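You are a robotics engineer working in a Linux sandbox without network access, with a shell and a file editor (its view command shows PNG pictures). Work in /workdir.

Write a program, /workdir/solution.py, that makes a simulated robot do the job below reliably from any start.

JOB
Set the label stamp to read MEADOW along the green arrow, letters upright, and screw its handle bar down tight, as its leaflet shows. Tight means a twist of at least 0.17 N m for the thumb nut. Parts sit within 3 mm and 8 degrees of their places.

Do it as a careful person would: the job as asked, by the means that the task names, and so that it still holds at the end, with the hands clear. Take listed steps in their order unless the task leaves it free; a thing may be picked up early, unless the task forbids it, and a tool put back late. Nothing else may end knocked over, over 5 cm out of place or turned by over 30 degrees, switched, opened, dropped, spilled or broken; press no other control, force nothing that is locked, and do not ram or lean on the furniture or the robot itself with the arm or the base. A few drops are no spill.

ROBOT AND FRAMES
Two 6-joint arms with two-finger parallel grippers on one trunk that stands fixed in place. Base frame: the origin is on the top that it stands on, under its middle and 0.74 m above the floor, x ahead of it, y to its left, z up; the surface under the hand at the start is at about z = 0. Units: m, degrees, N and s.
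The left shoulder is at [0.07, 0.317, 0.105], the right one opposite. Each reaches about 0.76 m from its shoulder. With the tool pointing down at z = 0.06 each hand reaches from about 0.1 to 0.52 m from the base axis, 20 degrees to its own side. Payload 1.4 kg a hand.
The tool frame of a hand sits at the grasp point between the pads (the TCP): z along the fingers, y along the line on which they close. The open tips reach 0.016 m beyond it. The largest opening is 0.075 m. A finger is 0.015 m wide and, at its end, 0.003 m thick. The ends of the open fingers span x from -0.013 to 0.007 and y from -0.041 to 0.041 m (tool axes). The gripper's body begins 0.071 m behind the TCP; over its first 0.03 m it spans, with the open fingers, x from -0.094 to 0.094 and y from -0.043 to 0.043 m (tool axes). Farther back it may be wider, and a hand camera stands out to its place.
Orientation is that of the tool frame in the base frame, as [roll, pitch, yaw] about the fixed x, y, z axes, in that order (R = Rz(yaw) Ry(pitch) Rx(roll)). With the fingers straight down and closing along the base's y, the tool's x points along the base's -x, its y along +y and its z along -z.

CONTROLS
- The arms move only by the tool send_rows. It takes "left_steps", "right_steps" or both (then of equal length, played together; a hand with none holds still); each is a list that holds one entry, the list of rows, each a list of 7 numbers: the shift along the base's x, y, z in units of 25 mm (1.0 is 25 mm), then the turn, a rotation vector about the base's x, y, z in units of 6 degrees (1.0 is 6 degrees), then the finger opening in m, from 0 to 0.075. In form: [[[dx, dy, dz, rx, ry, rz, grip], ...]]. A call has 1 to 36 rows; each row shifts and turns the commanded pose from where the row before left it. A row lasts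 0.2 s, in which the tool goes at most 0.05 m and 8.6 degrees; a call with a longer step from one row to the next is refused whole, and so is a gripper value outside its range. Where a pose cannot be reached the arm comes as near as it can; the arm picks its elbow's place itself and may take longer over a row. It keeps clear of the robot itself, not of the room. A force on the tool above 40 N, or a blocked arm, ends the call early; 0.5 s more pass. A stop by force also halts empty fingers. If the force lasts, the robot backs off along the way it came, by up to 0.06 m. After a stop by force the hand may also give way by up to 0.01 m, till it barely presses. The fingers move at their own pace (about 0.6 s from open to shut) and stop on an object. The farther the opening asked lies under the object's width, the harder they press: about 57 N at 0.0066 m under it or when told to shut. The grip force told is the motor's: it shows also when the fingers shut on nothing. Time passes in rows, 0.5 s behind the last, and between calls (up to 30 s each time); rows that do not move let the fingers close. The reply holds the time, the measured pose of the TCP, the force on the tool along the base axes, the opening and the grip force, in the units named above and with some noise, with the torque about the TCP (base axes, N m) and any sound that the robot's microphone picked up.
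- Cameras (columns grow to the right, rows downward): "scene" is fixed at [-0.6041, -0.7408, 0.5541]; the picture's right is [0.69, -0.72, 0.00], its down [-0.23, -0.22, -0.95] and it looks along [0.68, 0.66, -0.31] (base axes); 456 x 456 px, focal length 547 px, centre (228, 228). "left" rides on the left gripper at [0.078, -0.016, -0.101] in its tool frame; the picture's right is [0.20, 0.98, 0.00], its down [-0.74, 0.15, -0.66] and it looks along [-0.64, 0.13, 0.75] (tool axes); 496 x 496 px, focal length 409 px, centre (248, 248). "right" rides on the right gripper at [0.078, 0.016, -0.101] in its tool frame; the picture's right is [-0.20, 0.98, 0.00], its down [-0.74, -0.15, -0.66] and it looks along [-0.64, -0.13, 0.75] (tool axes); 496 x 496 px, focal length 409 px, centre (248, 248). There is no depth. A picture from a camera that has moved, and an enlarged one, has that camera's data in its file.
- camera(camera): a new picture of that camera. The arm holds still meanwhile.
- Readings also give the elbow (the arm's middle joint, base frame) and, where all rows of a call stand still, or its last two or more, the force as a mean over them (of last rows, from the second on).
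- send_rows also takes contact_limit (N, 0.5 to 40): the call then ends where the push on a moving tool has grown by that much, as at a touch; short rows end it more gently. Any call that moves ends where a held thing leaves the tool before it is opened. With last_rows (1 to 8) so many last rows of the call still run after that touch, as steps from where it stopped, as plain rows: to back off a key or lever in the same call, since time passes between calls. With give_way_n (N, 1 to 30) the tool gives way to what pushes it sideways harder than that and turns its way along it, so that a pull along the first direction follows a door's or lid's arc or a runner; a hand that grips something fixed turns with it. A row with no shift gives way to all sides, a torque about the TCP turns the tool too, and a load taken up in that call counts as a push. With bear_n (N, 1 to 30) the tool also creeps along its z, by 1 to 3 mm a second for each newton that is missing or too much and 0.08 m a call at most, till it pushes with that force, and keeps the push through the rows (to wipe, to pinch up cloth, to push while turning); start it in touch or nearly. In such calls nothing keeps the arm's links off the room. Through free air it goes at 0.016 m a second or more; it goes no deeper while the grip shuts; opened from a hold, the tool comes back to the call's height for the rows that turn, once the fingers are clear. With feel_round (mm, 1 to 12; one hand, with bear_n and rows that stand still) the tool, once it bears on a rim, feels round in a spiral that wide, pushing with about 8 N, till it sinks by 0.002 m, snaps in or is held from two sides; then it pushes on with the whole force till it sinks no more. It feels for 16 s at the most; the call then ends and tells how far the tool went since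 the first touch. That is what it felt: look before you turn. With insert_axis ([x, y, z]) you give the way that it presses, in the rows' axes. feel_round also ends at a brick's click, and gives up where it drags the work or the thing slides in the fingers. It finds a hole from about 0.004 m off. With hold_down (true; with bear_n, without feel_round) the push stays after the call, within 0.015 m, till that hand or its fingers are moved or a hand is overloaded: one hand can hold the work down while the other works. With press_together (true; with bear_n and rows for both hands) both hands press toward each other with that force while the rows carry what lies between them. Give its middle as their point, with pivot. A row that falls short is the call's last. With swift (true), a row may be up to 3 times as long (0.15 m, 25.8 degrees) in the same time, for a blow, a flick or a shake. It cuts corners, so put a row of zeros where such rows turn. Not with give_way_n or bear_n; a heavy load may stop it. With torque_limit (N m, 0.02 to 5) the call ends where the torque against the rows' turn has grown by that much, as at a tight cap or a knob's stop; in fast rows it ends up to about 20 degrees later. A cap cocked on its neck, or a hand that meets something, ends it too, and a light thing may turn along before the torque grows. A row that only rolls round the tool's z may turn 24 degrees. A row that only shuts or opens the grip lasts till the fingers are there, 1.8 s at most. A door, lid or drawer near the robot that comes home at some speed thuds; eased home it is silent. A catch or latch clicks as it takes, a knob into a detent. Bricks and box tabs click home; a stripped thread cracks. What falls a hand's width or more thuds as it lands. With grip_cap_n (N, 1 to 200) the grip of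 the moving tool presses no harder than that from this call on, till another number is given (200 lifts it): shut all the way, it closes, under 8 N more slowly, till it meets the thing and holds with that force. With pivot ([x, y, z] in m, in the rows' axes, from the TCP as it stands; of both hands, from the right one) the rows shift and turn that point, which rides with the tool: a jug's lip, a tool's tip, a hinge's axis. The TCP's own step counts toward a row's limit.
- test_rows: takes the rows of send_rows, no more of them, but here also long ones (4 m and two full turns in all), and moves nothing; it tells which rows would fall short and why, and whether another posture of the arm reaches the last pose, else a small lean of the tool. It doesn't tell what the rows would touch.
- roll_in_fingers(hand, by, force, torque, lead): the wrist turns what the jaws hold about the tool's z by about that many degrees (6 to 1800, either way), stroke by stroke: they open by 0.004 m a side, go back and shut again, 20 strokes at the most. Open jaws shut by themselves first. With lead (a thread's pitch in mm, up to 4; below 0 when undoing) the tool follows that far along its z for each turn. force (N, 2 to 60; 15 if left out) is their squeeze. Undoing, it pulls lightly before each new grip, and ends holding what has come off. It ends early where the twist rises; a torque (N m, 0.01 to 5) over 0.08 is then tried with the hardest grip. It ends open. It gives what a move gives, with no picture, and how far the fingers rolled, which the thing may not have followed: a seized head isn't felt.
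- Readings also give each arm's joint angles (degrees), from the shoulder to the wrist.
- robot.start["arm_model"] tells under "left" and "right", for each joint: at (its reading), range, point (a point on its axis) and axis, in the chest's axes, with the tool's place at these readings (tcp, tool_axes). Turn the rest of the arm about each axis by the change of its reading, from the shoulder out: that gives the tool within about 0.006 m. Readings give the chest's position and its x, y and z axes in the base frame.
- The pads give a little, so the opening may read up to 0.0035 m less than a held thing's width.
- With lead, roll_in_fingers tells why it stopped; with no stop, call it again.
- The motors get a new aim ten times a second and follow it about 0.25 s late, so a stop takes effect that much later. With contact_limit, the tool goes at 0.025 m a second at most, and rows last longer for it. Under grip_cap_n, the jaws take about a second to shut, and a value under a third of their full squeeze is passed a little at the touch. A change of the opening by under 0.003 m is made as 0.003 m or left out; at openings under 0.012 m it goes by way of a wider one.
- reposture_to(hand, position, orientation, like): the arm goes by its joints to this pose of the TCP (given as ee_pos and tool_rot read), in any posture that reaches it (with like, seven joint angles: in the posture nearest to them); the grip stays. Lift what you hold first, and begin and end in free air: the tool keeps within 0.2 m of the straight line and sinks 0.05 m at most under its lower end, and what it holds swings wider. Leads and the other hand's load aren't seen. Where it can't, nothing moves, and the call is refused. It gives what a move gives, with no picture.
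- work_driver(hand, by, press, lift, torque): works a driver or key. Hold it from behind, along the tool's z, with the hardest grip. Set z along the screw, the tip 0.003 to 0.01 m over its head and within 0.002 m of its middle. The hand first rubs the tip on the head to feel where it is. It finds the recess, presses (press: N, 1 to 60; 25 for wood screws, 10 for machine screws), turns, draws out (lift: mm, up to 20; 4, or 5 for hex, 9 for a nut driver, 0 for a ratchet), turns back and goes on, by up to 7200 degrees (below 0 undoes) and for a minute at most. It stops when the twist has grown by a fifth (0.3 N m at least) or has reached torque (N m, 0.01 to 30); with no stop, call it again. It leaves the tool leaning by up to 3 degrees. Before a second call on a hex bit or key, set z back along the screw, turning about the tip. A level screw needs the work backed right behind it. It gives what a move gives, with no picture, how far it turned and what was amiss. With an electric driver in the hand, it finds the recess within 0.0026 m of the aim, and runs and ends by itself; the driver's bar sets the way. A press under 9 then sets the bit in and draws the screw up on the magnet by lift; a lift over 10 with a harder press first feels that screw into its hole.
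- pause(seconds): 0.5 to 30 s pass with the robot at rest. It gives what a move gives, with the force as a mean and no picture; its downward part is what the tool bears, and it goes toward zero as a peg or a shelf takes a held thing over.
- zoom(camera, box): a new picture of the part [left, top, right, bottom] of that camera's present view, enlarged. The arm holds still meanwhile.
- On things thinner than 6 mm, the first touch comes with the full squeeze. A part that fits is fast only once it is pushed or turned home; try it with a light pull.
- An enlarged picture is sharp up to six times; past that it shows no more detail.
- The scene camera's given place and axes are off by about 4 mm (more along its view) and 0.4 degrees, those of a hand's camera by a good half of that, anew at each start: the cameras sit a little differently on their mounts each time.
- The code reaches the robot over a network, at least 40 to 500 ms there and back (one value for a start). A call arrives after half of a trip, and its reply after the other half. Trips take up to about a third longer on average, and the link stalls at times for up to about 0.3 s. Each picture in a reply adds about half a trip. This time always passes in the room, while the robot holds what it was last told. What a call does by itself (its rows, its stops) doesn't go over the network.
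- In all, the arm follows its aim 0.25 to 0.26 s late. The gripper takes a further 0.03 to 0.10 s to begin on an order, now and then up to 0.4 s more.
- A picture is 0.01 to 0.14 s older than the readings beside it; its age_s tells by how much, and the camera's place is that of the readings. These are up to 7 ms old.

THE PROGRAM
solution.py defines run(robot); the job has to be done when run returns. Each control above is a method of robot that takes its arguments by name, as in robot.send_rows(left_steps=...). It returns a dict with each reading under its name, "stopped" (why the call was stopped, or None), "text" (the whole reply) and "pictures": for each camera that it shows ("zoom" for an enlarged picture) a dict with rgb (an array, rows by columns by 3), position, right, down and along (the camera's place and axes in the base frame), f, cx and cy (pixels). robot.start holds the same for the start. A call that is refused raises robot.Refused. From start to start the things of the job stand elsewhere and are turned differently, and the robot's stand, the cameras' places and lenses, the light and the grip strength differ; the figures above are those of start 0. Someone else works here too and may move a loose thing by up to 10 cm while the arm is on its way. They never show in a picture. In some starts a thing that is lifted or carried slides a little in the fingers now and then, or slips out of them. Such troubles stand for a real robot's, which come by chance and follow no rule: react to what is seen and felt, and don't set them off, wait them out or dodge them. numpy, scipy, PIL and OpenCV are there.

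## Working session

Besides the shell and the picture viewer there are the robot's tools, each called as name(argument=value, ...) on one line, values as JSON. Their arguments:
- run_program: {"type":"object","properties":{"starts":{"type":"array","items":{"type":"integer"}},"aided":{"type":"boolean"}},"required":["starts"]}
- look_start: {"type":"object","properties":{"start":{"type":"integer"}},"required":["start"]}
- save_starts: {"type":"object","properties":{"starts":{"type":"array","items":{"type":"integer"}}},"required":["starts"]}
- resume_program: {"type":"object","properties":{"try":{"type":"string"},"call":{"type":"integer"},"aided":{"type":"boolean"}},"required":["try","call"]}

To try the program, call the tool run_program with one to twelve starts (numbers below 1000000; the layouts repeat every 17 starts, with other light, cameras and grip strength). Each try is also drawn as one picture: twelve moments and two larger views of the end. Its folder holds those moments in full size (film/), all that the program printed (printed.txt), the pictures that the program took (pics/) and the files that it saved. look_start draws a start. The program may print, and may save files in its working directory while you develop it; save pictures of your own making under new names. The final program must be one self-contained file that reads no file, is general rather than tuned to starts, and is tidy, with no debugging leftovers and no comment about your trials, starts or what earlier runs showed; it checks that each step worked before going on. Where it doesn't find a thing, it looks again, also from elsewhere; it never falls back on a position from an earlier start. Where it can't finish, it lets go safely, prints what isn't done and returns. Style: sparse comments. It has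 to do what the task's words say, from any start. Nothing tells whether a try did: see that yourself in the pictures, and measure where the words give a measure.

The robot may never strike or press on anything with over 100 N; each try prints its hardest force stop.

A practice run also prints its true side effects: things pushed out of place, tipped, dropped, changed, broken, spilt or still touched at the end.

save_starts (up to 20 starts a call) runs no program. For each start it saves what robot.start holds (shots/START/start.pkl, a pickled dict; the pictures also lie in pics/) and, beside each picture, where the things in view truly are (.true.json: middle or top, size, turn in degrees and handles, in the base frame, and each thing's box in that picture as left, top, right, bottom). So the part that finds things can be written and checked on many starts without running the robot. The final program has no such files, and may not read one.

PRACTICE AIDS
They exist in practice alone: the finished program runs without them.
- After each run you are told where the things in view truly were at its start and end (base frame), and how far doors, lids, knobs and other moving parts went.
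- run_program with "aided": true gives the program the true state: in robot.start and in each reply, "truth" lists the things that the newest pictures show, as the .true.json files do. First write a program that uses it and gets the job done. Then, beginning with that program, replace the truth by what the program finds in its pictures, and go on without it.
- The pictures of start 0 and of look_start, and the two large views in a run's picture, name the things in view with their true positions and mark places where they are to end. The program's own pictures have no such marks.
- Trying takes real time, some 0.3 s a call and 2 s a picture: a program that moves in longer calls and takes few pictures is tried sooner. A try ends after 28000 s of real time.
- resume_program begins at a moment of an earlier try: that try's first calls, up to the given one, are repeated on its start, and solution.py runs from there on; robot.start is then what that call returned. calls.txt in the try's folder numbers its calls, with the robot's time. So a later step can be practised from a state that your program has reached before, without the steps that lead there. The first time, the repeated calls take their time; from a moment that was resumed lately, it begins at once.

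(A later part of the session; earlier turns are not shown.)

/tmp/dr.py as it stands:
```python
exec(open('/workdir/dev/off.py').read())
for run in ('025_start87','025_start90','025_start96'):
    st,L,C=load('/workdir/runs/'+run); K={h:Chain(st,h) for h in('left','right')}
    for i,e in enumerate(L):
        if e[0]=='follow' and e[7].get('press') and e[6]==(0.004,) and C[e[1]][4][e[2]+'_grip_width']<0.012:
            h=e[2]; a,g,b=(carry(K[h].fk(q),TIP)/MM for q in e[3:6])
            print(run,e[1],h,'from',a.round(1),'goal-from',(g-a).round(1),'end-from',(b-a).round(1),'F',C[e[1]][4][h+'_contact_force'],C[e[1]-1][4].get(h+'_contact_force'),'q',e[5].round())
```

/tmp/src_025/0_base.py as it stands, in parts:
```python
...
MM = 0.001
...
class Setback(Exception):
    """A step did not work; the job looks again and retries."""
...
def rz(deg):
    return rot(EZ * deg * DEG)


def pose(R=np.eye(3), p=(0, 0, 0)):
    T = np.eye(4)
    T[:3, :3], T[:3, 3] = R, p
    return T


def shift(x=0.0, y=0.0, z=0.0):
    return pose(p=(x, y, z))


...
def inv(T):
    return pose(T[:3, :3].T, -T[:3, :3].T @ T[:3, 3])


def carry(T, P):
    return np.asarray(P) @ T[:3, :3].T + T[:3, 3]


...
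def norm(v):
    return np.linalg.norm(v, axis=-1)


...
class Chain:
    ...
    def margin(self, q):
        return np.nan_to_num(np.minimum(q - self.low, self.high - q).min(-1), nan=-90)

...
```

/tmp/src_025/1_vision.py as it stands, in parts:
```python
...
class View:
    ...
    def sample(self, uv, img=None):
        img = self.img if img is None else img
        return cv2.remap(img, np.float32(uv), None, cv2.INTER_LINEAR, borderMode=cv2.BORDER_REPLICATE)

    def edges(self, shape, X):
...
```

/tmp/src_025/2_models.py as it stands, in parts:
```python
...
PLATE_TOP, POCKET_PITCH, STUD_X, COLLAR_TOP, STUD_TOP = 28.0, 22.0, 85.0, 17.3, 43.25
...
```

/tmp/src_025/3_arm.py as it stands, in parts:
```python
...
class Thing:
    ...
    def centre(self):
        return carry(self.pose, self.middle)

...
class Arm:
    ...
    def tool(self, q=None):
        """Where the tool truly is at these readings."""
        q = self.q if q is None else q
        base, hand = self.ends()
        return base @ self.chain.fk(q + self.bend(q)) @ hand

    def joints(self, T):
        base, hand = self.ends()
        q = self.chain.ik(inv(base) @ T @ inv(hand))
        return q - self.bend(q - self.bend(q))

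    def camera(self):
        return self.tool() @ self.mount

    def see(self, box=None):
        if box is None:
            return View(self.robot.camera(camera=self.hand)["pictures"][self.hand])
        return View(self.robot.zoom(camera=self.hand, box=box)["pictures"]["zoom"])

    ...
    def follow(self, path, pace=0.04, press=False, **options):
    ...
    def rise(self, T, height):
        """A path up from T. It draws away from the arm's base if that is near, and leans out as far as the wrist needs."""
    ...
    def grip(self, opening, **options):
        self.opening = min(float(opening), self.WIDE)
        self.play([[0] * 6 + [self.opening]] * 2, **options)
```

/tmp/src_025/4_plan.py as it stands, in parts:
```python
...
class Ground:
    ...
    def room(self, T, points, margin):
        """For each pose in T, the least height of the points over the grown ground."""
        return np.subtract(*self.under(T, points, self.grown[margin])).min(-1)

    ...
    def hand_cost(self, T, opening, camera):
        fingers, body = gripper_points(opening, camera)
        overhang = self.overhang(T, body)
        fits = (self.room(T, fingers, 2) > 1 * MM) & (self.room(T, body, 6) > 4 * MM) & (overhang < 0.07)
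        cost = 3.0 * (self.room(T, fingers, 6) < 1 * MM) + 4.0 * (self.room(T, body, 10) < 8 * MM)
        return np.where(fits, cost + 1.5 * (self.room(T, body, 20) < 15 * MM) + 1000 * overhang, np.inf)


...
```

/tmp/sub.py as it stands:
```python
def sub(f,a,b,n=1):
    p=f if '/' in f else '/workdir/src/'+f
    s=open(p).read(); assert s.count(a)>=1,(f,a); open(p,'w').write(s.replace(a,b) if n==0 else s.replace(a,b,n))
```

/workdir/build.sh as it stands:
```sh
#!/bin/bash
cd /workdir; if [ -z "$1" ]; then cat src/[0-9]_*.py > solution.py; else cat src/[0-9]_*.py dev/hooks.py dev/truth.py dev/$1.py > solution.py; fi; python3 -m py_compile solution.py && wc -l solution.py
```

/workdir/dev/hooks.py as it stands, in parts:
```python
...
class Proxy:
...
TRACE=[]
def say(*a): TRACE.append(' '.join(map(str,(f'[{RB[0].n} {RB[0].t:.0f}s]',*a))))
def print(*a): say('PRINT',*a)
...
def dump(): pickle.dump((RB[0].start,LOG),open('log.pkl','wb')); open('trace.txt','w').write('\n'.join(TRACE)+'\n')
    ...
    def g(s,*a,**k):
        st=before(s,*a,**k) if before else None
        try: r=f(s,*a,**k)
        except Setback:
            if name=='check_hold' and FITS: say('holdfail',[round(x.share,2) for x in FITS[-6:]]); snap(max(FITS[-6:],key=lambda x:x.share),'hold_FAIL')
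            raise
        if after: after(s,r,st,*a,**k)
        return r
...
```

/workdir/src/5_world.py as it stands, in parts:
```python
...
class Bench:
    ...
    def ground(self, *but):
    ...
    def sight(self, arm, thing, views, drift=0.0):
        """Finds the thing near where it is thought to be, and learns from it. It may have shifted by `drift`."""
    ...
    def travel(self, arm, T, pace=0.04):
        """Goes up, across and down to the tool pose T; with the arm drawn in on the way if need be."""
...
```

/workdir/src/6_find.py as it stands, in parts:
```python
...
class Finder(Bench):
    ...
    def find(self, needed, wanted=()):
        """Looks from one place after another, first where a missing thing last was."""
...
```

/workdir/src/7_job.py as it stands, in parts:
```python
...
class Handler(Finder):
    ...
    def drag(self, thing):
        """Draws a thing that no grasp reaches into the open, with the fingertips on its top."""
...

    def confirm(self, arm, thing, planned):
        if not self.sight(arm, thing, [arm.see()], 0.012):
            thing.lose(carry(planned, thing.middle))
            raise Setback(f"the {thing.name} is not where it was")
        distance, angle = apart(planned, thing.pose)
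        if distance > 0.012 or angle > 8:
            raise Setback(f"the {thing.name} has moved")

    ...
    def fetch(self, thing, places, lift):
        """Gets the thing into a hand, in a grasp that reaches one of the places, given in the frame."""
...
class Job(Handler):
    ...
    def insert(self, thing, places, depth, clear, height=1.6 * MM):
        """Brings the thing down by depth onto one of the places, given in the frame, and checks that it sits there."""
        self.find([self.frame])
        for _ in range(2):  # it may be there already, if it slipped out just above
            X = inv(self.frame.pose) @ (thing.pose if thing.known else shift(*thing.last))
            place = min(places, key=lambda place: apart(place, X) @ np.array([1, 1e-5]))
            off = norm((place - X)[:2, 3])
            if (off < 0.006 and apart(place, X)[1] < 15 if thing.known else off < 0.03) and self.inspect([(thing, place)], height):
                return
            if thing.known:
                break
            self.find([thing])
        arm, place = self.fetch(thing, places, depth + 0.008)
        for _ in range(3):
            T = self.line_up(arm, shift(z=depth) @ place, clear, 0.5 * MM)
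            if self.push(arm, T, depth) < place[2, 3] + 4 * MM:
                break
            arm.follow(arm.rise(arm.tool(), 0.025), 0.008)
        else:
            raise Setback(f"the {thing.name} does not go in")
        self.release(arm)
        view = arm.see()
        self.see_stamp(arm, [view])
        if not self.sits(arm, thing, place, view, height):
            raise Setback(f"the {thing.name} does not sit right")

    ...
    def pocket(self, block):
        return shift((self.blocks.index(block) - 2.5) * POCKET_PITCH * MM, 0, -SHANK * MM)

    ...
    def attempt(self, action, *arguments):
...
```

```bash
cd /workdir; cat > dev/x12.py <<'EOF'
import random
def tell(job,t):
    k={'block':'letter block','nut':'thumb nut'}.get(t.kind,t.name); c=t.centre if t.known else t.last
    T=[u for u in (job.robot.truth or []) if u['name']==k]
    if T: u=min(T,key=lambda u:norm(c-u['centre'])); say('TRUTH',t.name,t.known,c.round(3),u['centre'],'tilt',u['tilt']); return u['tilt']
def persist(job,*step,n=7):
    for i in range(n):
        if job.attempt(*step): return i
        any(job.attempt(job.free_hands) for _ in range(3))
    return 'FAILED'
def drop(job,t,rnd,on):
    job.find([t]); pl=job.pocket(t)[None] if t.kind=='block' else np.array([pose(rz(a),np.array([s*STUD_X,0,40])*MM) for s in(-1,1) for a in range(0,360,15)])
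    arm,place=job.fetch(t,pl,.025); g=job.ground()
    for _ in range(300):
        hx,hy,z=(.078,.058,.018) if on is job.holder else (.112,.034,0)
        p=np.array([rnd.uniform(-hx,hx),rnd.choice([-1,1])*(hy+rnd.uniform(-.002,.009)),z+rnd.uniform(.004,.02)]) if rnd.random()<.7 else np.array([rnd.choice([-1,1])*(hx+rnd.uniform(-.002,.009)),rnd.uniform(-hy,hy),z+rnd.uniform(.004,.02)])
        T=pose(rz(rnd.uniform(0,360)),carry(on.pose,p))@inv(arm.hold)
        if arm.chain.margin(arm.joints(T))>6 and arm.chain.margin(arm.joints(shift(z=.02)@T))>3 and g.hand_cost(T[None],.06,arm.mount[:3,3])[0]<1 and g.room(T@arm.hold,t.points,2)>.002 and norm((T[:3,3]-arm.chain.base)[:2])>.19: break
    job.travel(arm,T); say('INJECT drop',t.name); arm.grip(.06); arm.follow(arm.rise(arm.tool(),.03),.012); arm.grip(0); arm.aim=None
    raise Setback('injected slip')
def dragtest(job,t):
    job.find([t]); a=t.centre; up=t.pose[2,:3].round(1); job.drag(t); want=t.last-a; job.find([t]); RES.append(f'drag {t.name} {up} want {(want[:2]/MM).round()} got {((t.centre-a)[:2]/MM).round()} {t.pose[2,:3].round(1)}')
RES=[]
def look(job,t):
    n=RB[0].n; job.find([t]); RES.append(f'found {t.name} in {RB[0].n-n} up {t.pose[2,:3].round(1)} z {t.centre[2]/MM:.0f} tilt {tell(job,t)}')
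def scenario(job):
    rnd=random.Random(str(job.robot.start['right_ee_pos'])); B=job.blocks
    RES.append(f'survey {persist(job,job.survey)} {RB[0].n}')
    persist(job,dragtest,job,job.nuts[1],n=1)
    for b,on in zip(rnd.sample(B,4),(job.holder,job.holder,job.frame,job.holder)):
        persist(job,drop,job,b,rnd,on if on.known else job.frame,n=1); persist(job,look,job,b,n=1); RES[-1]+=f' set {persist(job,job.set_letter,b)}'
    persist(job,job.set_bar)
    for n,on in zip(job.nuts,(job.holder,job.frame)):
        persist(job,drop,job,n,rnd,on if on.known else job.frame,n=1); persist(job,look,job,n,n=1); RES[-1]+=f' set {persist(job,job.set_nut,n)}'
def run(robot):
    robot=Proxy(robot); t0=time.time()
    try: scenario(Job(robot))
    except Exception: say('CRASH',traceback.format_exc())
    dump()
    builtins.print(f'calls {robot.n} pics {NPIC[0]} real {time.time()-t0:.0f}s cpu {time.process_time():.0f}s'); builtins.print('\n'.join(RES))
    for l in [l for l in TRACE if 'CRASH' in l][-3:]: builtins.print(l[-400:])
EOF
./build.sh x12
```

```text
2066 solution.py
```

run_program(starts=[77,86,100,105,110], aided=true)

```text
start 77: the program ran to its end; ended at 1505 s after 974 calls; force stops 0; side effects: none; picture: runs/026_start77/film.png
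truly, at the start (base frame, m): letter block middle [0.39, 0.292, 0.017], turned 2.0 degrees; letter block middle [0.172, 0.006, 0.017], turned 19.0 degrees; letter block middle [0.256, 0.269, 0.017], turned 72.0 degrees; letter block middle [0.232, 0.084, 0.017], turned 14.0 degrees; letter block middle [0.323, 0.303, 0.017], turned 169.0 degrees; letter block middle [0.426, -0.082, 0.017], turned 163.0 degrees; handle bar middle [0.379, -0.48, 0.032], turned 143.0 degrees; thumb nut middle [0.234, -0.255, 0.007], turned 152.0 degrees; letter holder middle [0.337, 0.155, 0.009], turned -90.0 degrees; stamp frame middle [0.352, -0.09, 0.044], turned -90.0 degrees; stamp leaflet middle [0.567, 0.002, 0.133], turned -88.0 degrees; toy lantern middle [0.242, -0.661, 0.049], turned -90.0 degrees; toadstool cap middle [0.332, -0.69, 0.01], turned -90.0 degrees; plant feed carton middle [0.392, 0.715, 0.01], turned -82.0 degrees; toadstool stem middle [0.242, -0.703, 0.033], turned -90.0 degrees
truly, at the end (base frame, m): letter block middle [0.39, 0.292, 0.017], turned 2.0 degrees; letter block middle [0.352, -0.057, 0.028], turned -90.0 degrees; letter block middle [0.351, -0.079, 0.028], turned -90.0 degrees; letter block middle [0.351, -0.102, 0.028], turned -90.0 degrees; letter block middle [0.352, -0.123, 0.028], turned -90.0 degrees; letter block middle [0.426, -0.082, 0.017], turned 163.0 degrees; handle bar middle [0.351, -0.091, 0.077], turned 90.0 degrees; thumb nut middle [0.351, -0.175, 0.07], turned 34.0 degrees; thumb nut middle [0.352, -0.005, 0.07], turned -179.0 degrees; stamp frame middle [0.351, -0.09, 0.044], turned -90.0 degrees; letter holder middle [0.337, 0.155, 0.009], turned -90.0 degrees; stamp leaflet middle [0.567, 0.002, 0.133], turned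 -88.0 degrees; moss tin middle [0.157, 0.715, 0.01], turned -70.0 degrees; plant feed carton middle [0.392, 0.715, 0.01], turned -82.0 degrees
calls 974 pics 267 real 701s cpu 194s
survey 0 155
drag thumb nut 2 [ 0. -0.  1.] want [ 48. -27.] got [ 23. -18.] [-0. -0.  1.]
found letter D in 2 up [-0. -1. -0.] z 12 tilt 90 set 0
found letter A in 6 up [1. 0. 0.] z 10 tilt 90 set 0
found letter O in 2 up [ 0.  1. -0.] z 12 tilt 90 set 3
found letter E in 6 up [-0.  0.  1.] z 17 tilt 0 set 2
found thumb nut 1 in 2 up [ 0. -0. -1.] z 7 tilt 180 set 4
found thumb nut 2 in 2 up [ 0.1 -0.5  0.8] z 12 tilt 31 set 2

start 86: the program ran to its end; ended at 1272 s after 866 calls; force stops 0; side effects: none; picture: runs/026_start86/film.png
truly, at the start (base frame, m): letter block middle [0.451, -0.013, 0.017], turned 80.0 degrees; letter block middle [0.48, 0.28, 0.017], turned 85.0 degrees; letter block middle [0.237, 0.224, 0.017], turned 69.0 degrees; letter block middle [0.472, 0.222, 0.017], turned 166.0 degrees; letter block middle [0.531, 0.35, 0.017], turned -127.0 degrees; letter block middle [0.205, 0.16, 0.017], turned 27.0 degrees; handle bar middle [0.348, -0.338, 0.032], turned 150.0 degrees; thumb nut middle [0.333, -0.118, 0.007], turned -135.0 degrees; thumb nut middle [0.21, -0.189, 0.007], turned 148.0 degrees; letter holder middle [0.337, 0.305, 0.009], turned -90.0 degrees; stamp frame middle [0.352, 0.06, 0.044], turned -90.0 degrees; toy lantern middle [0.242, -0.511, 0.049], turned -90.0 degrees; toadstool cap middle [0.332, -0.54, 0.01], turned -90.0 degrees; toadstool stem middle [0.242, -0.553, 0.033], turned -90.0 degrees; stamp leaflet middle [0.629, 0.065, 0.133], turned -89.0 degrees; toadstool cap middle [0.377, -0.6, 0.01],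 turned -90.0 degrees
truly, at the end (base frame, m): letter block middle [0.352, 0.114, 0.028], turned -90.0 degrees; letter block middle [0.351, 0.093, 0.028], turned -90.0 degrees; letter block middle [0.351, 0.071, 0.028], turned -90.0 degrees; letter block middle [0.351, 0.027, 0.028], turned -90.0 degrees; letter block middle [0.143, 0.201, 0.01], turned 156.0 degrees; handle bar middle [0.351, 0.06, 0.077], turned 90.0 degrees; thumb nut middle [0.351, 0.144, 0.07], turned -15.0 degrees; stamp frame middle [0.352, 0.059, 0.044], turned -90.0 degrees; toy lantern middle [0.242, -0.511, 0.049], turned -90.0 degrees; letter holder middle [0.337, 0.305, 0.009], turned -90.0 degrees; toadstool stem middle [0.242, -0.553, 0.033], turned -90.0 degrees; toadstool stem middle [0.242, -0.595, 0.033], turned -90.0 degrees; peg holder middle [0.242, -0.595, 0.01], turned -90.0 degrees; stamp leaflet middle [0.629, 0.065, 0.133], turned -89.0 degrees; toadstool cap middle [0.332, -0.54, 0.01], turned -90.0 degrees; chimney pot middle [0.242, -0.637, 0.027], turned -90.0 degrees
calls 866 pics 260 real 613s cpu 154s
survey 0 75
drag thumb nut 2 [ 0. -0.  1.] want [-39. -39.] got [ 1. -0.] [ 0. -0.  1.]
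found letter M in 2 up [1. 0. 0.] z 10 tilt 90 set 3
found letter O in 2 up [ 0.  1. -0.] z 12 tilt 90 set 0
found letter E in 2 up [-0.  1. -0.] z 12 tilt 90 set 0
found letter A in 2 up [-1.  0.  0.] z 10 tilt 90 set 1
found thumb nut 1 in 0 up [-0. -0.  1.] z 7 tilt 0 set 0
found thumb nut 2 in 2 up [-0. -0. -1.] z 7 tilt 180 set 0

start 100: the program ran to its end; ended at 1392 s after 897 calls; force stops 0; side effects: none; picture: runs/026_start100/film.png
truly, at the start (base frame, m): letter block middle [0.352, 0.276, 0.017], turned -43.0 degrees; letter block middle [0.523, 0.238, 0.017], turned 61.0 degrees; letter block middle [0.226, 0.281, 0.017], turned 55.0 degrees; letter block middle [0.534, 0.163, 0.017], turned -33.0 degrees; letter block middle [0.446, 0.027, 0.017], turned 133.0 degrees; letter block middle [0.304, -0.178, 0.017], turned -169.0 degrees; handle bar middle [0.305, -0.344, 0.032], turned 11.0 degrees; thumb nut middle [0.435, -0.185, 0.007], turned 21.0 degrees; thumb nut middle [0.406, -0.471, 0.007], turned -26.0 degrees; letter holder middle [0.337, 0.155, 0.009], turned -90.0 degrees; stamp frame middle [0.352, -0.09, 0.044], turned -90.0 degrees; stamp leaflet middle [0.64, -0.082, 0.133], turned -91.0 degrees; toy lantern middle [0.242, -0.661, 0.049], turned -90.0 degrees; toadstool cap middle [0.332, -0.69, 0.01], turned -90.0 degrees; plant feed carton middle [0.392, 0.715, 0.01], turned -82.0 degrees; coir tablet middle [0.317, 0.72, 0.01], turned -90.0 degrees
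truly, at the end (base frame, m): letter block middle [0.352, -0.035, 0.028], turned -90.0 degrees; letter block middle [0.523, 0.238, 0.017], turned 61.0 degrees; letter block middle [0.352, -0.079, 0.028], turned -90.0 degrees; letter block middle [0.352, -0.101, 0.028], turned -90.0 degrees; letter block middle [0.352, -0.124, 0.028], turned -90.0 degrees; letter block middle [0.304, -0.178, 0.017], turned -169.0 degrees; handle bar middle [0.352, -0.091, 0.077], turned 90.0 degrees; thumb nut middle [0.352, -0.006, 0.07], turned -130.0 degrees; thumb nut middle [0.352, -0.176, 0.07], turned 147.0 degrees; stamp frame middle [0.352, -0.091, 0.044], turned -90.0 degrees; stamp leaflet middle [0.64, -0.082, 0.133], turned -91.0 degrees; letter holder middle [0.337, 0.155, 0.009], turned -90.0 degrees; charcoal carton middle [0.237, 0.715, 0.01], turned -96.0 degrees; coir tablet middle [0.317, 0.72, 0.01], turned -90.0 degrees; plant feed carton middle [0.392, 0.715, 0.01], turned -82.0 degrees
calls 897 pics 261 real 650s cpu 144s
survey 0 66
drag thumb nut 2 [ 0. -0.  1.] want [-47.  28.] got [-2.  2.] [-0.  0.  1.]
found letter D in 2 up [-1. -0. -0.] z 10 tilt 90 set 0
found letter M in 7 up [ 0.  0. -1.] z 17 tilt 180 set 1
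found letter O in 2 up [0. 1. 0.] z 12 tilt 90 set 2
found letter A in 6 up [-0. -1. -0.] z 12 tilt 90 set 0
found thumb nut 1 in 2 up [-0.  1.  0.] z 12 tilt 90 set 0
found thumb nut 2 in 2 up [-0.  0. -1.] z 7 tilt 180 set 3

start 105: the program ran to its end; ended at 943 s after 660 calls; force stops 0; side effects: none; picture: runs/026_start105/film.png
truly, at the start (base frame, m): letter block middle [0.426, -0.045, 0.017], turned 150.0 degrees; letter block middle [0.435, 0.194, 0.017], turned -25.0 degrees; letter block middle [0.504, 0.286, 0.017], turned -177.0 degrees; letter block middle [0.207, 0.236, 0.017], turned -161.0 degrees; letter block middle [0.382, 0.4, 0.017], turned 54.0 degrees; handle bar middle [0.162, -0.215, 0.032], turned 89.0 degrees; thumb nut middle [0.446, 0.04, 0.007], turned -173.0 degrees; thumb nut middle [0.425, -0.117, 0.007], turned 15.0 degrees; letter holder middle [0.337, 0.205, 0.009], turned -90.0 degrees; stamp frame middle [0.352, -0.04, 0.044], turned -90.0 degrees; stamp leaflet middle [0.591, 0.013, 0.133], turned -93.0 degrees
truly, at the end (base frame, m): letter block middle [0.351, 0.016, 0.028], turned -90.0 degrees; letter block middle [0.426, -0.045, 0.017], turned 150.0 degrees; letter block middle [0.352, -0.028, 0.028], turned -90.0 degrees; letter block middle [0.504, 0.286, 0.017], turned -177.0 degrees; letter block middle [0.352, -0.072, 0.028], turned -90.0 degrees; letter block middle [0.351, -0.094, 0.028], turned -90.0 degrees; handle bar middle [0.351, -0.04, 0.077], turned 90.0 degrees; thumb nut middle [0.351, -0.124, 0.07], turned 21.0 degrees; thumb nut middle [0.352, 0.046, 0.07], turned -162.0 degrees; stamp frame middle [0.352, -0.039, 0.044], turned -90.0 degrees; stamp leaflet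 middle [0.591, 0.013, 0.133], turned -93.0 degrees; letter holder middle [0.337, 0.205, 0.009], turned -90.0 degrees; charcoal carton middle [0.237, 0.765, 0.01], turned -96.0 degrees
calls 660 pics 200 real 464s cpu 101s
survey 0 70
drag thumb nut 2 [ 0. -0.  1.] want [-0. 55.] got [ 3. 40.] [ 0. -0.  1.]
found letter O in 10 up [-0.  1.  0.] z 12 tilt 90 set 0
found letter M in 6 up [-0.   1.   0.2] z 11 tilt 75 set 0
found letter W in 2 up [-0. -0.  1.] z 17 tilt 0 set 0
found letter A in 2 up [-0. -0.  1.] z 33 tilt 0 set 0
found thumb nut 1 in 2 up [-0.  0.  1.] z 26 tilt 0 set 0
found thumb nut 2 in 2 up [-0. -0.  1.] z 7 tilt 0 set 0

start 110: the program ran to its end; ended at 1229 s after 750 calls; force stops 0; side effects: none; picture: runs/026_start110/film.png
truly, at the start (base frame, m): letter block middle [0.173, -0.029, 0.017], turned -71.0 degrees; letter block middle [0.395, 0.147, 0.017], turned 164.0 degrees; letter block middle [0.397, 0.069, 0.017], turned 77.0 degrees; letter block middle [0.146, 0.286, 0.017], turned -30.0 degrees; letter block middle [0.205, 0.386, 0.017], turned 82.0 degrees; handle bar middle [0.119, 0.044, 0.032], turned 89.0 degrees; thumb nut middle [0.368, -0.214, 0.007], turned 152.0 degrees; thumb nut middle [0.264, -0.329, 0.007], turned 130.0 degrees; letter holder middle [0.287, 0.255, 0.009], turned -90.0 degrees; stamp leaflet middle [0.562, 0.064, 0.133], turned -88.0 degrees; stamp frame middle [0.302, 0.01, 0.044], turned -90.0 degrees; toadstool cap middle [0.282, -0.59, 0.01], turned -90.0 degrees; toadstool cap middle [0.327, -0.65, 0.01], turned -90.0 degrees; peg holder middle [0.192, -0.645, 0.01], turned -90.0 degrees
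truly, at the end (base frame, m): letter block middle [0.173, -0.029, 0.017], turned -71.0 degrees; letter block middle [0.302, 0.044, 0.028], turned -89.0 degrees; letter block middle [0.301, 0.021, 0.028], turned -90.0 degrees; letter block middle [0.146, 0.286, 0.017], turned -30.0 degrees; letter block middle [0.301, -0.022, 0.028], turned -90.0 degrees; letter block middle [0.302, -0.045, 0.028], turned -90.0 degrees; handle bar middle [0.301, 0.01, 0.077], turned 90.0 degrees; thumb nut middle [0.302, -0.075, 0.07], turned -1.0 degrees; thumb nut middle [0.302, 0.095, 0.07], turned -118.0 degrees; stamp frame middle [0.302, 0.01, 0.044], turned -90.0 degrees; toy lantern middle [0.192, -0.561, 0.049], turned -90.0 degrees; letter holder middle [0.287, 0.255, 0.009], turned -90.0 degrees; toadstool stem middle [0.192, -0.603, 0.033], turned -90.0 degrees; stamp leaflet middle [0.562, 0.064, 0.133], turned -88.0 degrees; toadstool stem middle [0.192, -0.645, 0.033], turned -90.0 degrees; toadstool cap middle [0.282, -0.59, 0.01], turned -90.0 degrees
calls 750 pics 228 real 550s cpu 123s
survey 0 71
drag thumb nut 2 [ 0. -0.  1.] want [-0. 35.] got [1. 2.] [ 0. -0.  1.]
found letter A in 2 up [ 0. -0.  1.] z 17 tilt 0 set 0
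found letter O in 2 up [ 0. -1. -0.] z 12 tilt 90 set 2
found letter W in 2 up [-1. -0.  0.] z 10 tilt 90 set 0
found letter E in 2 up [-1.  0. -0.] z 10 tilt 90 set 0
found thumb nut 1 in 6 up [ 0. -0.  1.] z 7 tilt 0 set 0
found thumb nut 2 in 2 up [ 0.  0. -1.] z 7 tilt 180 set 0
```

```bash
cd /workdir; sed -i "s/('025_start87','025_start90','025_start96')/['026_start%d'%s for s in (77,86,100,105,110)]/" /tmp/dr.py; python3 /tmp/dr.py; for s in 77 86 100 105 110; do echo == $s; grep "SETBACK\|PLAN none\|STOPPED" runs/026_start$s/trace.txt | cut -c1-130 | grep -v "injected\|slipped out$"; done
```

```text
026_start77 167 right from [ 233.2 -250.9   14.8] goal-from [ 49.8 -28.3  -8.7] end-from [ 28.8 -21.6  -1.1] F [-3.6, 2.7, 5.7] None q [  7.   2.  35. -34.   4.  12.]
026_start77 931 right from [ 475.  -199.7   24.8] goal-from [-37.9 -39.4  -8.7] end-from [-38.1 -40.8 -13.2] F [3.5, 1.0, -0.6] [-0.8, -0.5, -0.2] q [  8.  29.  -0. -28. -11. -79.]
026_start86 85 right from [ 327.1 -118.6   16.8] goal-from [-38.4 -40.  -10.2] end-from [-35.8 -36.1  -9.6] F [0.8, 1.9, 0.1] [0.1, 0.6, -0.3] q [ 40.   4.  33. -40.   2.  77.]
026_start100 79 right from [ 407.  -469.8   16.5] goal-from [-47.8  28.8  -9.8] end-from [-49.   27.8 -12.3] F [2.0, -1.1, 0.1] [1.4, -0.7, 0.1] q [-33.  18.  18. -35.   0. -85.]
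026_start100 367 right from [399.7 -86.6  25.4] goal-from [ 48.2 -28.2 -10.9] end-from [ 51.1 -31.7  -6.3] F [-4.1, -2.2, -0.7] [-2.3, -2.4, -0.4] q [ 31.  38. -15. -22.   0.  90.]
026_start105 80 left from [445.9  37.1  20.9] goal-from [ -0.6  54.2 -10.3] end-from [ 4.5 46.2 -3.7] F [3.2, -2.4, 2.3] [-1.6, 1.1, 0.2] q [-22.  36. -12. -27.  -4. 100.]
026_start110 84 right from [ 262.  -327.4   16.3] goal-from [ 1.  32.8 -8.3] end-from [ 3.5 33.5 -8.3] F [-1.6, -1.0, -0.5] [0.5, 0.7, 0.9] q [  3.   3.  36. -36.   0.   6.]
== 77
[75 130s] SETBACK no free way for the right arm
[423 716s] STOPPED send_rows stopped in row 17 (right hand): the held thing left the tool; the commanded pose is now the measured 
[423 716s] SETBACK the right arm stopped in row 17 (right hand): the held thing left the tool; the commanded pose is now the measu
[476 803s] STOPPED send_rows stopped in row 36 (left hand): the held thing left the tool; the commanded pose is now the measured o
[476 803s] SETBACK the left arm stopped in row 36 (left hand): the held thing left the tool; the commanded pose is now the measure
[492 830s] SETBACK the letter O is not where it was
[599 991s] SETBACK the letter E is not where it was
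[609 999s] SETBACK no free way for the left arm
[613 1002s] SETBACK no free way for the left arm
[738 1175s] STOPPED send_rows stopped in row 9 (right hand): the held thing left the tool; the commanded pose is now the measured 
[738 1175s] SETBACK the right arm stopped in row 9 (right hand): the held thing left the tool; the commanded pose is now the measu
[765 1208s] STOPPED send_rows stopped in row 12 (right hand): the held thing left the tool; the commanded pose is now the measured
[765 1208s] SETBACK the right arm stopped in row 12 (right hand): the held thing left the tool; the commanded pose is now the meas
[786 1234s] STOPPED send_rows stopped in row 7 (right hand): the held thing left the tool; the commanded pose is now the measured 
[786 1234s] SETBACK the right arm stopped in row 7 (right hand): the held thing left the tool; the commanded pose is now the measu
[802 1254s] STOPPED send_rows stopped in row 6 (right hand): the held thing left the tool; the commanded pose is now the measured 
[802 1254s] SETBACK the right arm stopped in row 6 (right hand): the held thing left the tool; the commanded pose is now the measu
[915 1419s] PLAN none thumb nut 2 [ 0.46 -0.2   0.01] [ 0.1 -0.5  0.8]
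[917 1419s] SETBACK found no good grasp of the thumb nut 2
[918 1423s] PLAN none thumb nut 2 [ 0.46 -0.2   0.01] [ 0.1 -0.5  0.8]
[932 1449s] SETBACK found no good grasp of the thumb nut 2
== 86
[127 217s] SETBACK the letter M is not where it was
[144 238s] STOPPED send_rows stopped in row 8 (left hand): the held thing left the tool; the commanded pose is now the measured on
[144 238s] SETBACK the left arm stopped in row 8 (left hand): the held thing left the tool; the commanded pose is now the measured
[222 339s] STOPPED send_rows stopped in row 24 (left hand): the held thing left the tool; the commanded pose is now the measured o
[222 339s] SETBACK the left arm stopped in row 24 (left hand): the held thing left the tool; the commanded pose is now the measure
[453 674s] SETBACK the letter E is not where it was
[593 885s] SETBACK the letter A is not where it was
[701 1042s] SETBACK the right arm cannot reach
== 100
[262 435s] SETBACK the letter M is not where it was
[354 564s] PLAN none letter O [ 0.41 -0.08  0.01] [0. 1. 0.]
[356 564s] SETBACK found no good grasp of the letter O
[357 573s] PLAN none letter O [ 0.41 -0.08  0.01] [0. 1. 0.]
[368 597s] SETBACK found no good grasp of the letter O
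[755 1193s] SETBACK the left hand does not get to its place
[771 1212s] SETBACK the left hand does not get to its place
[787 1232s] SETBACK the left hand does not get to its place
== 105
== 110
[14 28s] SETBACK no free way for the right arm
[205 342s] SETBACK the letter O is not where it was
[223 375s] SETBACK the letter O is not where it was
[592 976s] SETBACK the thumb nut 1 is not where it was
```

```bash
cd /workdir; tr() { grep "INJECT\|SETBACK\|ADOPT\|PLAN\|CRASH\|STOPPED\|hold\|sightfail\|settle\|TRUTH" runs/$1/trace.txt | cut -c1-150 | awk -F'[][ ]' -v a=$2 -v b=$3 '$2>=a && $2<=b'; echo; }; tr 026_start77 722 830; tr 026_start100 740 800
```

```text
[723 1150s] PLAN thumb nut 1 right at [0.24 0.11 0.01] up [ 0. -0. -1.] head 92 lean 50 w25 ('stop', array([ 0.18, -0.26]), array([0., 1., 0.])) 1.9s
[731 1167s] settle 1 moves [-0.9  0.5 -2.   0.1  0.3  0.4] -> [ 0.6 -0.2 -1.3  0.5  1.1 -0.1]
[735 1171s] hold thumb nut 1 1.00 n46 w23.5 [-0.6 -0.1  0. ] [-0.1  0.3  0.1]
[738 1175s] STOPPED send_rows stopped in row 9 (right hand): the held thing left the tool; the commanded pose is now the measured one
[738 1175s] SETBACK the right arm stopped in row 9 (right hand): the held thing left the tool; the commanded pose is now the measured one
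[739 1176s] SETBACK the thumb nut 1 slipped out
[743 1181s] see r letter holder ok 1.00 n81 [-0.4 -0.4 -0.6 -0.   0.  -0.2]
[747 1185s] see r letter holder ok 0.99 n94 [ 1.4  0.7  0.3 -0.  -0.2  0.1]
[748 1185s] ADOPT thumb nut 1 True [0.24 0.1  0.01] [ 0.  0. -1.] 1
[750 1185s] PLAN thumb nut 1 right at [0.24 0.1  0.01] up [ 0.  0. -1.] head 92 lean 50 w25 ('stop', array([ 0.18, -0.26]), array([0., 1., 0.])) 2.0s
[758 1199s] settle 2 moves [-0.6 -1.  -0.3 -0.2  0.2 -2.1] -> [ 0.3  0.1  0.6  0.3 -1.3 -0. ]
[762 1203s] hold thumb nut 1 1.00 n46 w23.5 [ 0.1 -0.1 -0.4] [-0.1  0.2  0.1]
[765 1208s] STOPPED send_rows stopped in row 12 (right hand): the held thing left the tool; the commanded pose is now the measured one
[765 1208s] SETBACK the right arm stopped in row 12 (right hand): the held thing left the tool; the commanded pose is now the measured one
[766 1209s] SETBACK the thumb nut 1 slipped out
[770 1214s] see r letter holder ok 1.00 n148 [ 0.  -0.2 -0.5 -0.1 -0.  -0.1]
[774 1218s] see r letter holder ok 1.00 n137 [ 0.6  0.8 -0.5 -0.1  0.   0.2]
[775 1218s] ADOPT thumb nut 1 True [ 0.23 -0.03  0.01] [-0.  0. -1.] 1
[777 1218s] PLAN thumb nut 1 right at [ 0.23 -0.03  0.01] up [-0.  0. -1.] head 91 lean 50 w25 ('stop', array([ 0.18, -0.26]), array([0., 1., 0.])) 1.
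[784 1230s] settle 1 moves [ 1.4  0.2  0.5  0.3 -0.3 -1.3] -> [ 0.1  0.3  0.4  0.2 -1.  -0.4]
[786 1234s] STOPPED send_rows stopped in row 7 (right hand): the held thing left the tool; the commanded pose is now the measured one
[786 1234s] SETBACK the right arm stopped in row 7 (right hand): the held thing left the tool; the commanded pose is now the measured one
[787 1236s] SETBACK the thumb nut 1 slipped out
[791 1241s] see r letter holder ok 0.98 n66 [-0.1 -1.1 -0.7  0.  -0.1 -0.3]
[792 1241s] ADOPT thumb nut 1 True [ 0.23 -0.02  0.01] [ 0. -0. -1.] 1
[794 1241s] PLAN thumb nut 1 right at [ 0.23 -0.02  0.01] up [ 0. -0. -1.] head 91 lean 50 w25 ('stop', array([ 0.18, -0.26]), array([0., 1., 0.])) 2.
[800 1250s] settle 0 moves [ 0.3 -0.8  0.6  0.1 -0.1 -0.1] -> [ 0.3 -0.8  0.6  0.1 -0.1 -0.1]
[802 1254s] STOPPED send_rows stopped in row 6 (right hand): the held thing left the tool; the commanded pose is now the measured one
[802 1254s] SETBACK the right arm stopped in row 6 (right hand): the held thing left the tool; the commanded pose is now the measured one
[803 1256s] SETBACK the thumb nut 1 slipped out
[807 1260s] see r letter holder ok 1.00 n61 [ 0.4 -0.9 -0.  -0.1 -0.2 -0.1]
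[808 1260s] ADOPT thumb nut 1 True [ 0.23 -0.02  0.01] [ 0. -0. -1.] 1
[810 1260s] PLAN thumb nut 1 right at [ 0.23 -0.02  0.01] up [ 0. -0. -1.] head 1 lean 50 w25 ('stop', array([ 0.18, -0.26]), array([-1.,  0.,  0.])) 
[820 1280s] settle 4 moves [-0.4 -2.8 -0.8 -0.3 -0.  -6.4] -> [-0.2  0.3 -0.8  0.  -0.8  0.1]
[824 1284s] hold thumb nut 1 1.00 n46 w23.8 [-0.5 -0.   0.2] [-0.1  0.5  0.1]
[830 1296s] hold thumb nut 1 1.00 n46 w23.5 [-0.1 -0.   0.1] [ 0.  -0.1 -0. ]

[742 1173s] PLAN thumb nut 2 left at [ 0.14 -0.    0.01] up [-0. -0. -1.] head 0 lean -40 w25 ('stop', array([ 0.43, -0.16]), array([1., 0., 0.])) 3.3
[755 1193s] settle 7 moves [-1.2 -0.5 -5.1  0.3  0.4 -1.3] -> [-1.1 -1.5 -7.8  0.   0.  -0.4]
[755 1193s] SETBACK the left hand does not get to its place
[758 1194s] PLAN thumb nut 2 left at [ 0.14 -0.    0.01] up [-0. -0. -1.] head -2 lean -40 w25 ('stop', array([ 0.43, -0.16]), array([1., 0., 0.])) 2.
[771 1212s] settle 7 moves [-0.4 -1.  -6.3 -0.2  0.2 -0.1] -> [ 0.1 -0.1 -6.   0.3  0.2 -0. ]
[771 1212s] SETBACK the left hand does not get to its place
[774 1214s] PLAN thumb nut 2 left at [ 0.14 -0.    0.01] up [-0. -0. -1.] head -1 lean -40 w25 ('stop', array([ 0.43, -0.16]), array([1., 0., 0.])) 2.
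[787 1232s] settle 7 moves [-0.4  0.4 -8.  -0.  -0.   0. ] -> [-1.5  1.7 -4.5  0.9  0.6 -0.1]
[787 1232s] SETBACK the left hand does not get to its place
[793 1242s] PLAN thumb nut 2 right at [ 0.14 -0.    0.01] up [-0. -0. -1.] head -1 lean -40 w25 ('stop', array([ 0.46, -0.34]), array([1., 0., 0.])) 5
```

```bash
cd /workdir; tr() { grep "INJECT\|SETBACK\|ADOPT\|PLAN\|CRASH\|STOPPED\|hold\|sightfail\|TRUTH" runs/$1/trace.txt | cut -c1-150 | awk -F'[][ ]' -v a=$2 -v b=$3 '$2>=a && $2<=b'; echo; }; tr 026_start77 405 500; tr 026_start77 580 620; tr 026_start86 110 160;  tr 026_start110 190 230
```

```text
[406 692s] see r letter holder ok 1.00 n26 [ 0.6  0.4 -0.2 -0.   0.   0.1]
[406 692s] sightfail r thumb nut 1 0.00 n0
[407 692s] ADOPT letter O True [ 0.28 -0.14  0.01] [ 0.  1. -0.] -157
[407 692s] TRUTH letter O True [ 0.28 -0.14  0.01] [0.282, -0.144, 0.012] tilt 90
[409 692s] PLAN letter O right at [ 0.28 -0.14  0.01] up [ 0.  1. -0.] head 113 lean -40 w20 ('stop', array([ 0.43, -0.27]), array([0., 0., 1.])) 4.7s
[420 711s] hold letter O 1.00 n44 w19.2 [-0.1 -0.4  0.1] [ 0.5  0.  -0.2]
[423 716s] STOPPED send_rows stopped in row 17 (right hand): the held thing left the tool; the commanded pose is now the measured one
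[423 716s] SETBACK the right arm stopped in row 17 (right hand): the held thing left the tool; the commanded pose is now the measured one
[424 718s] SETBACK the letter O slipped out
[428 722s] see r letter holder ok 0.99 n78 [ 0.5 -0.1 -0.1  0.1 -0.   0.2]
[429 722s] ADOPT letter O True [ 0.21 -0.05  0.01] [1. 0. 0.] -28
[435 735s] PLAN letter O left at [ 0.21 -0.05  0.01] up [1. 0. 0.] head -1 lean 0 w24 ('stop', array([0.34, 0.27]), array([1., 0., 0.])) 5.7s
[450 756s] hold letter O 1.00 n84 w23.3 [-1.4  0.2 -0.1] [ 1.1 -0.5 -0.2]
[455 764s] hold letter O 1.00 n84 w23.3 [0. 0. 0.] [-0.1  0.1  0. ]
[461 772s] PLAN letter O left at [0.33 0.28 0.01] up [1. 0. 0.] head -60 lean 50 w24 ('stop', array([ 0.14, -0.13]), array([0., 0., 1.])) 4.3s
[473 793s] hold letter O 1.00 n83 w23.3 [ 0.5  0.1 -0.7] [-0.1  0.7  0.1]
[476 803s] STOPPED send_rows stopped in row 36 (left hand): the held thing left the tool; the commanded pose is now the measured one
[476 803s] SETBACK the left arm stopped in row 36 (left hand): the held thing left the tool; the commanded pose is now the measured one
[477 804s] SETBACK the letter O slipped out
[481 809s] sightfail l letter E 0.00 n0
[482 809s] ADOPT letter O True [ 0.12 -0.13  0.01] [-0.98 -0.    0.2 ] -151
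[487 820s] PLAN letter O right at [ 0.12 -0.13  0.01] up [-1.  -0.   0.2] head 30 lean 39 w24 ('stop', array([ 0.3 , -0.24]), array([0., 0., 1.])) 5.3
[492 830s] sightfail r letter O 0.37 n112
[492 830s] SETBACK the letter O is not where it was
[494 832s] see r letter holder ok 1.00 n35 [-0.1  0.2 -0.3  0.   0.2  0. ]
[494 832s] sightfail r letter E 0.31 n102
[494 832s] sightfail r letter W 0.00 n0
[494 832s] sightfail r thumb nut 1 1.00 n13
[495 832s] ADOPT letter O True [ 0.13 -0.13  0.01] [ 1. -0. -0.] 142
[497 832s] PLAN letter O right at [ 0.13 -0.13  0.01] up [ 1. -0. -0.] head 29 lean 0 w24 ('stop', array([ 0.28, -0.05]), array([1., 0., 0.])) 4.2s

[583 968s] hold letter O 0.99 n96 w23.3 [-0. -0.  0.] [-0.  0. -0.]
[586 973s] hold letter O 1.00 n68 w23.3 [-0.1 -0.  -0.1] [ 0.1 -0.5  0. ]
[590 976s] STEP drop  letter E  letter holder
[595 984s] PLAN letter E left at [0.17 0.01 0.02] up [-0.  0.  1.] head 18 lean 10 w24 goal 1.6s
[599 991s] sightfail l letter E 0.07 n120
[599 991s] SETBACK the letter E is not where it was
[601 992s] see l letter holder ok 1.00 n71 [-0.9  0.2 -0.9  0.1 -0.1 -0.2]
[601 992s] sightfail l letter M 0.00 n0
[605 997s] see l letter holder ok 1.00 n69 [ 0.   0.4 -0.7  0.   0.2  0.2]
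[605 997s] sightfail l letter M 0.00 n0
[605 997s] sightfail l letter W 0.00 n0
[606 997s] ADOPT letter E True [ 0.13 -0.04  0.02] [-0.  0.  1.] 19
[606 997s] TRUTH letter E True [ 0.13 -0.04  0.02] [0.14, -0.035, 0.017] tilt 0
[608 997s] PLAN letter E left at [ 0.13 -0.04  0.02] up [-0.  0.  1.] head 19 lean 10 w24 goal 0.3s
[609 999s] SETBACK no free way for the left arm
[612 1001s] PLAN letter E left at [ 0.13 -0.04  0.02] up [-0.  0.  1.] head 19 lean 10 w24 goal 0.2s
[613 1002s] SETBACK no free way for the left arm
[619 1011s] PLAN letter E right at [ 0.13 -0.04  0.02] up [-0.  0.  1.] head 19 lean -10 w24 ('stop', array([ 0.24, -0.03]), array([0., 0., 1.])) 2.4s

[110 191s] INJECT drop letter M
[113 198s] SETBACK injected slip
[114 200s] SETBACK the letter M slipped out
[119 204s] ADOPT letter M True [0.23 0.34 0.01] [1. 0. 0.] 0
[119 204s] TRUTH letter M True [0.23 0.34 0.01] [0.228, 0.348, 0.01] tilt 90
[123 204s] PLAN letter M left at [0.23 0.34 0.01] up [1. 0. 0.] head 12 lean -10 w24 ('stop', array([0.43, 0.19]), array([1., 0., 0.])) 6.0s
[127 217s] sightfail l letter M 0.53 n148
[127 217s] SETBACK the letter M is not where it was
[129 219s] see l letter holder ok 1.00 n44 [ 1.4  1.2 -1.3 -0.2  0.   0.1]
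[130 219s] ADOPT letter M True [0.23 0.34 0.01] [-1. -0. -0.] 15
[134 219s] PLAN letter M left at [0.23 0.34 0.01] up [-1. -0. -0.] head 12 lean -10 w24 ('stop', array([0.21, 0.25]), array([-1.,  0.,  0.])) 6.4s
[144 238s] STOPPED send_rows stopped in row 8 (left hand): the held thing left the tool; the commanded pose is now the measured one
[144 238s] SETBACK the left arm stopped in row 8 (left hand): the held thing left the tool; the commanded pose is now the measured one
[145 240s] SETBACK the letter M slipped out
[149 244s] see l letter holder ok 1.00 n60 [ 0.   0.4 -0.8 -0.2  0.2 -0.3]
[150 244s] ADOPT letter M True [0.23 0.34 0.01] [-1. -0.  0.] 159
[154 244s] PLAN letter M left at [0.23 0.34 0.01] up [-1. -0.  0.] head 12 lean -10 w24 ('stop', array([0.21, 0.25]), array([-1.,  0.,  0.])) 7.9s

[190 311s] hold letter O 1.00 n100 w19.4 [-0.1  0.   0.1] [-0.  -0.1  0.1]
[199 331s] PLAN letter O right at [ 0.38 -0.    0.01] up [ 0. -1. -0.] head 0 lean 50 w20 ('stop', array([ 0.35, -0.25]), array([0., 0., 1.])) 6.1s
[205 342s] sightfail r letter O 0.00 n0
[205 342s] SETBACK the letter O is not where it was
[207 344s] sightfail r stamp frame 0.00 n2
[212 350s] ADOPT letter O True [ 0.38 -0.    0.01] [ 0. -1. -0.] 90
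[217 362s] PLAN letter O left at [ 0.38 -0.    0.01] up [ 0. -1. -0.] head 0 lean 50 w20 ('stop', array([ 0.14, -0.18]), array([0., 0., 1.])) 5.7s
[223 375s] sightfail l letter O 0.00 n0
[223 375s] SETBACK the letter O is not where it was
[225 377s] sightfail l stamp frame 0.00 n0
[230 384s] ADOPT letter O True [ 0.38 -0.    0.01] [ 0. -1. -0.] 90
```

```bash
cd /workdir; cat > /tmp/sl.py <<'EOF'
import glob,re
from collections import Counter,defaultdict
tot=defaultdict(Counter)
for f in sorted(glob.glob('/workdir/runs/02*/trace.txt')):
    cur=None; seq=[]
    for l in open(f):
        if ' PLAN ' in l and 'none' not in l:
            kind=l.split()[3]; m=re.search(r'lean (-?\d+) w(\d+) (\S+)',l); lean=int(m[1])
            cur=[kind[0]+('g' if m[3]=='goal' else 's')+('L' if abs(lean)>=35 else ''),False,False]; seq.append(cur)
        elif cur and (' hold ' in l or 'hold-unseen' in l): cur[1]=True
        elif cur and 'held thing left' in l and 'STOPPED' in l: cur[1]=cur[2]=True
    seq=[c for c in seq if c[1]]
    n=sum(c[2] for c in seq)
    print(f.split('/')[3],n,len(seq),' '.join(c[0]+('!' if c[2] else '') for c in seq) if n else '')
    for c in seq: tot[c[0]][c[2]]+=1
print({k:(v[True],v[True]+v[False]) for k,v in tot.items()})
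EOF
python3 /tmp/sl.py
```

```text
Traceback (most recent call last):
  File "/tmp/sl.py", line 8, in <module>
    kind=l.split()[3]; m=re.search(r'lean (-?\d+) w(\d+) (\S+)',l); lean=int(m[1])
                                                                             ~^^^
TypeError: 'NoneType' object is not subscriptable
```

```bash
cd /workdir; sed -i "s/lean (-?\\\\d+) w(\\\\d+) (\\\\S+)/lean (-?\\\\d+) (w\\\\d+ )?(\\\\S+)/" /tmp/sl.py; python3 /tmp/sl.py
```

```text
020_start37 1 12 lg lg lg ls lg ls lg lg hg tg! tg tg
020_start41 0 10 
020_start43 0 12 
020_start44 0 10 
020_start49 0 12 
020_start50 0 9 
021_start52 0 11 
021_start53 1 11 ls lg lg lg lg lg lg hg tg! tg tg
021_start57 0 9 
021_start59 1 17 lg ls lg! ls lsL lg lg ls lg ls lsL lg lg hg tg ts tg
021_start62 0 10 
021_start64 0 13 
024_start68 0 25 
024_start72 1 15 ls lg lg lg lsL lg ls lg lg lg hg hg tg tg! tg
024_start75 0 0 
024_start77 3 19 lg lg lsL lsL! lsL lg lg lg ls ls lsL lg lg hg hg tg tg! tg! tg
024_start80 0 4 
024_start82 0 2 
025_start86 3 20 ls lgL lg lg lg! ls lg ls lg lsL lg hgL hsL hg tgL tsL! tsL tsL tg! tg
025_start87 0 16 
025_start90 0 12 
025_start96 0 13 
026_start100 0 25 
026_start105 0 19 
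026_start110 0 22 
026_start77 6 27 lg lsL lg lg lsL lg ls lg lsL! ls lsL! ls lsL lg ls lg hg tg tsL! tsL! tsL! tsL! tsL tsL tg tg tgL
026_start86 2 27 lg ls! ls ls lsL! ls lsL lg ls lg ls lsL lg ls lsL lg lg ls lsL lg hg tg tg tg tsL tsL tg
{'lg': (2, 160), 'ls': (1, 51), 'hg': (0, 27), 'tg': (6, 67), 'lsL': (4, 40), 'ts': (0, 3), 'lgL': (0, 3), 'hgL': (0, 4), 'hsL': (0, 3), 'tgL': (0, 3), 'tsL': (5, 16), 'hs': (0, 5)}
```

```bash
cd /workdir; cat > /tmp/p4.py <<'EOF'
exec(open('/tmp/sub.py').read())
sub('7_job.py','''        if not self.sight(arm, thing, [arm.see()], 0.012):
            thing.lose''','''        view = arm.see()
        seen = self.sight(arm, thing, [view], 0.012)
        if not seen and view.edges(thing.shape, inv(arm.camera()) @ thing.pose)[0][:, 9].sum() > 35:
            thing.lose''')
sub('7_job.py','''    def confirm(self, arm, thing, planned):
''','''    def confirm(self, arm, thing, planned):
        """Checks that the thing is still at its planned pose, unless it is hidden from here."""
''')
EOF
python3 /tmp/p4.py; ./build.sh x6
```

```text
2037 solution.py
```

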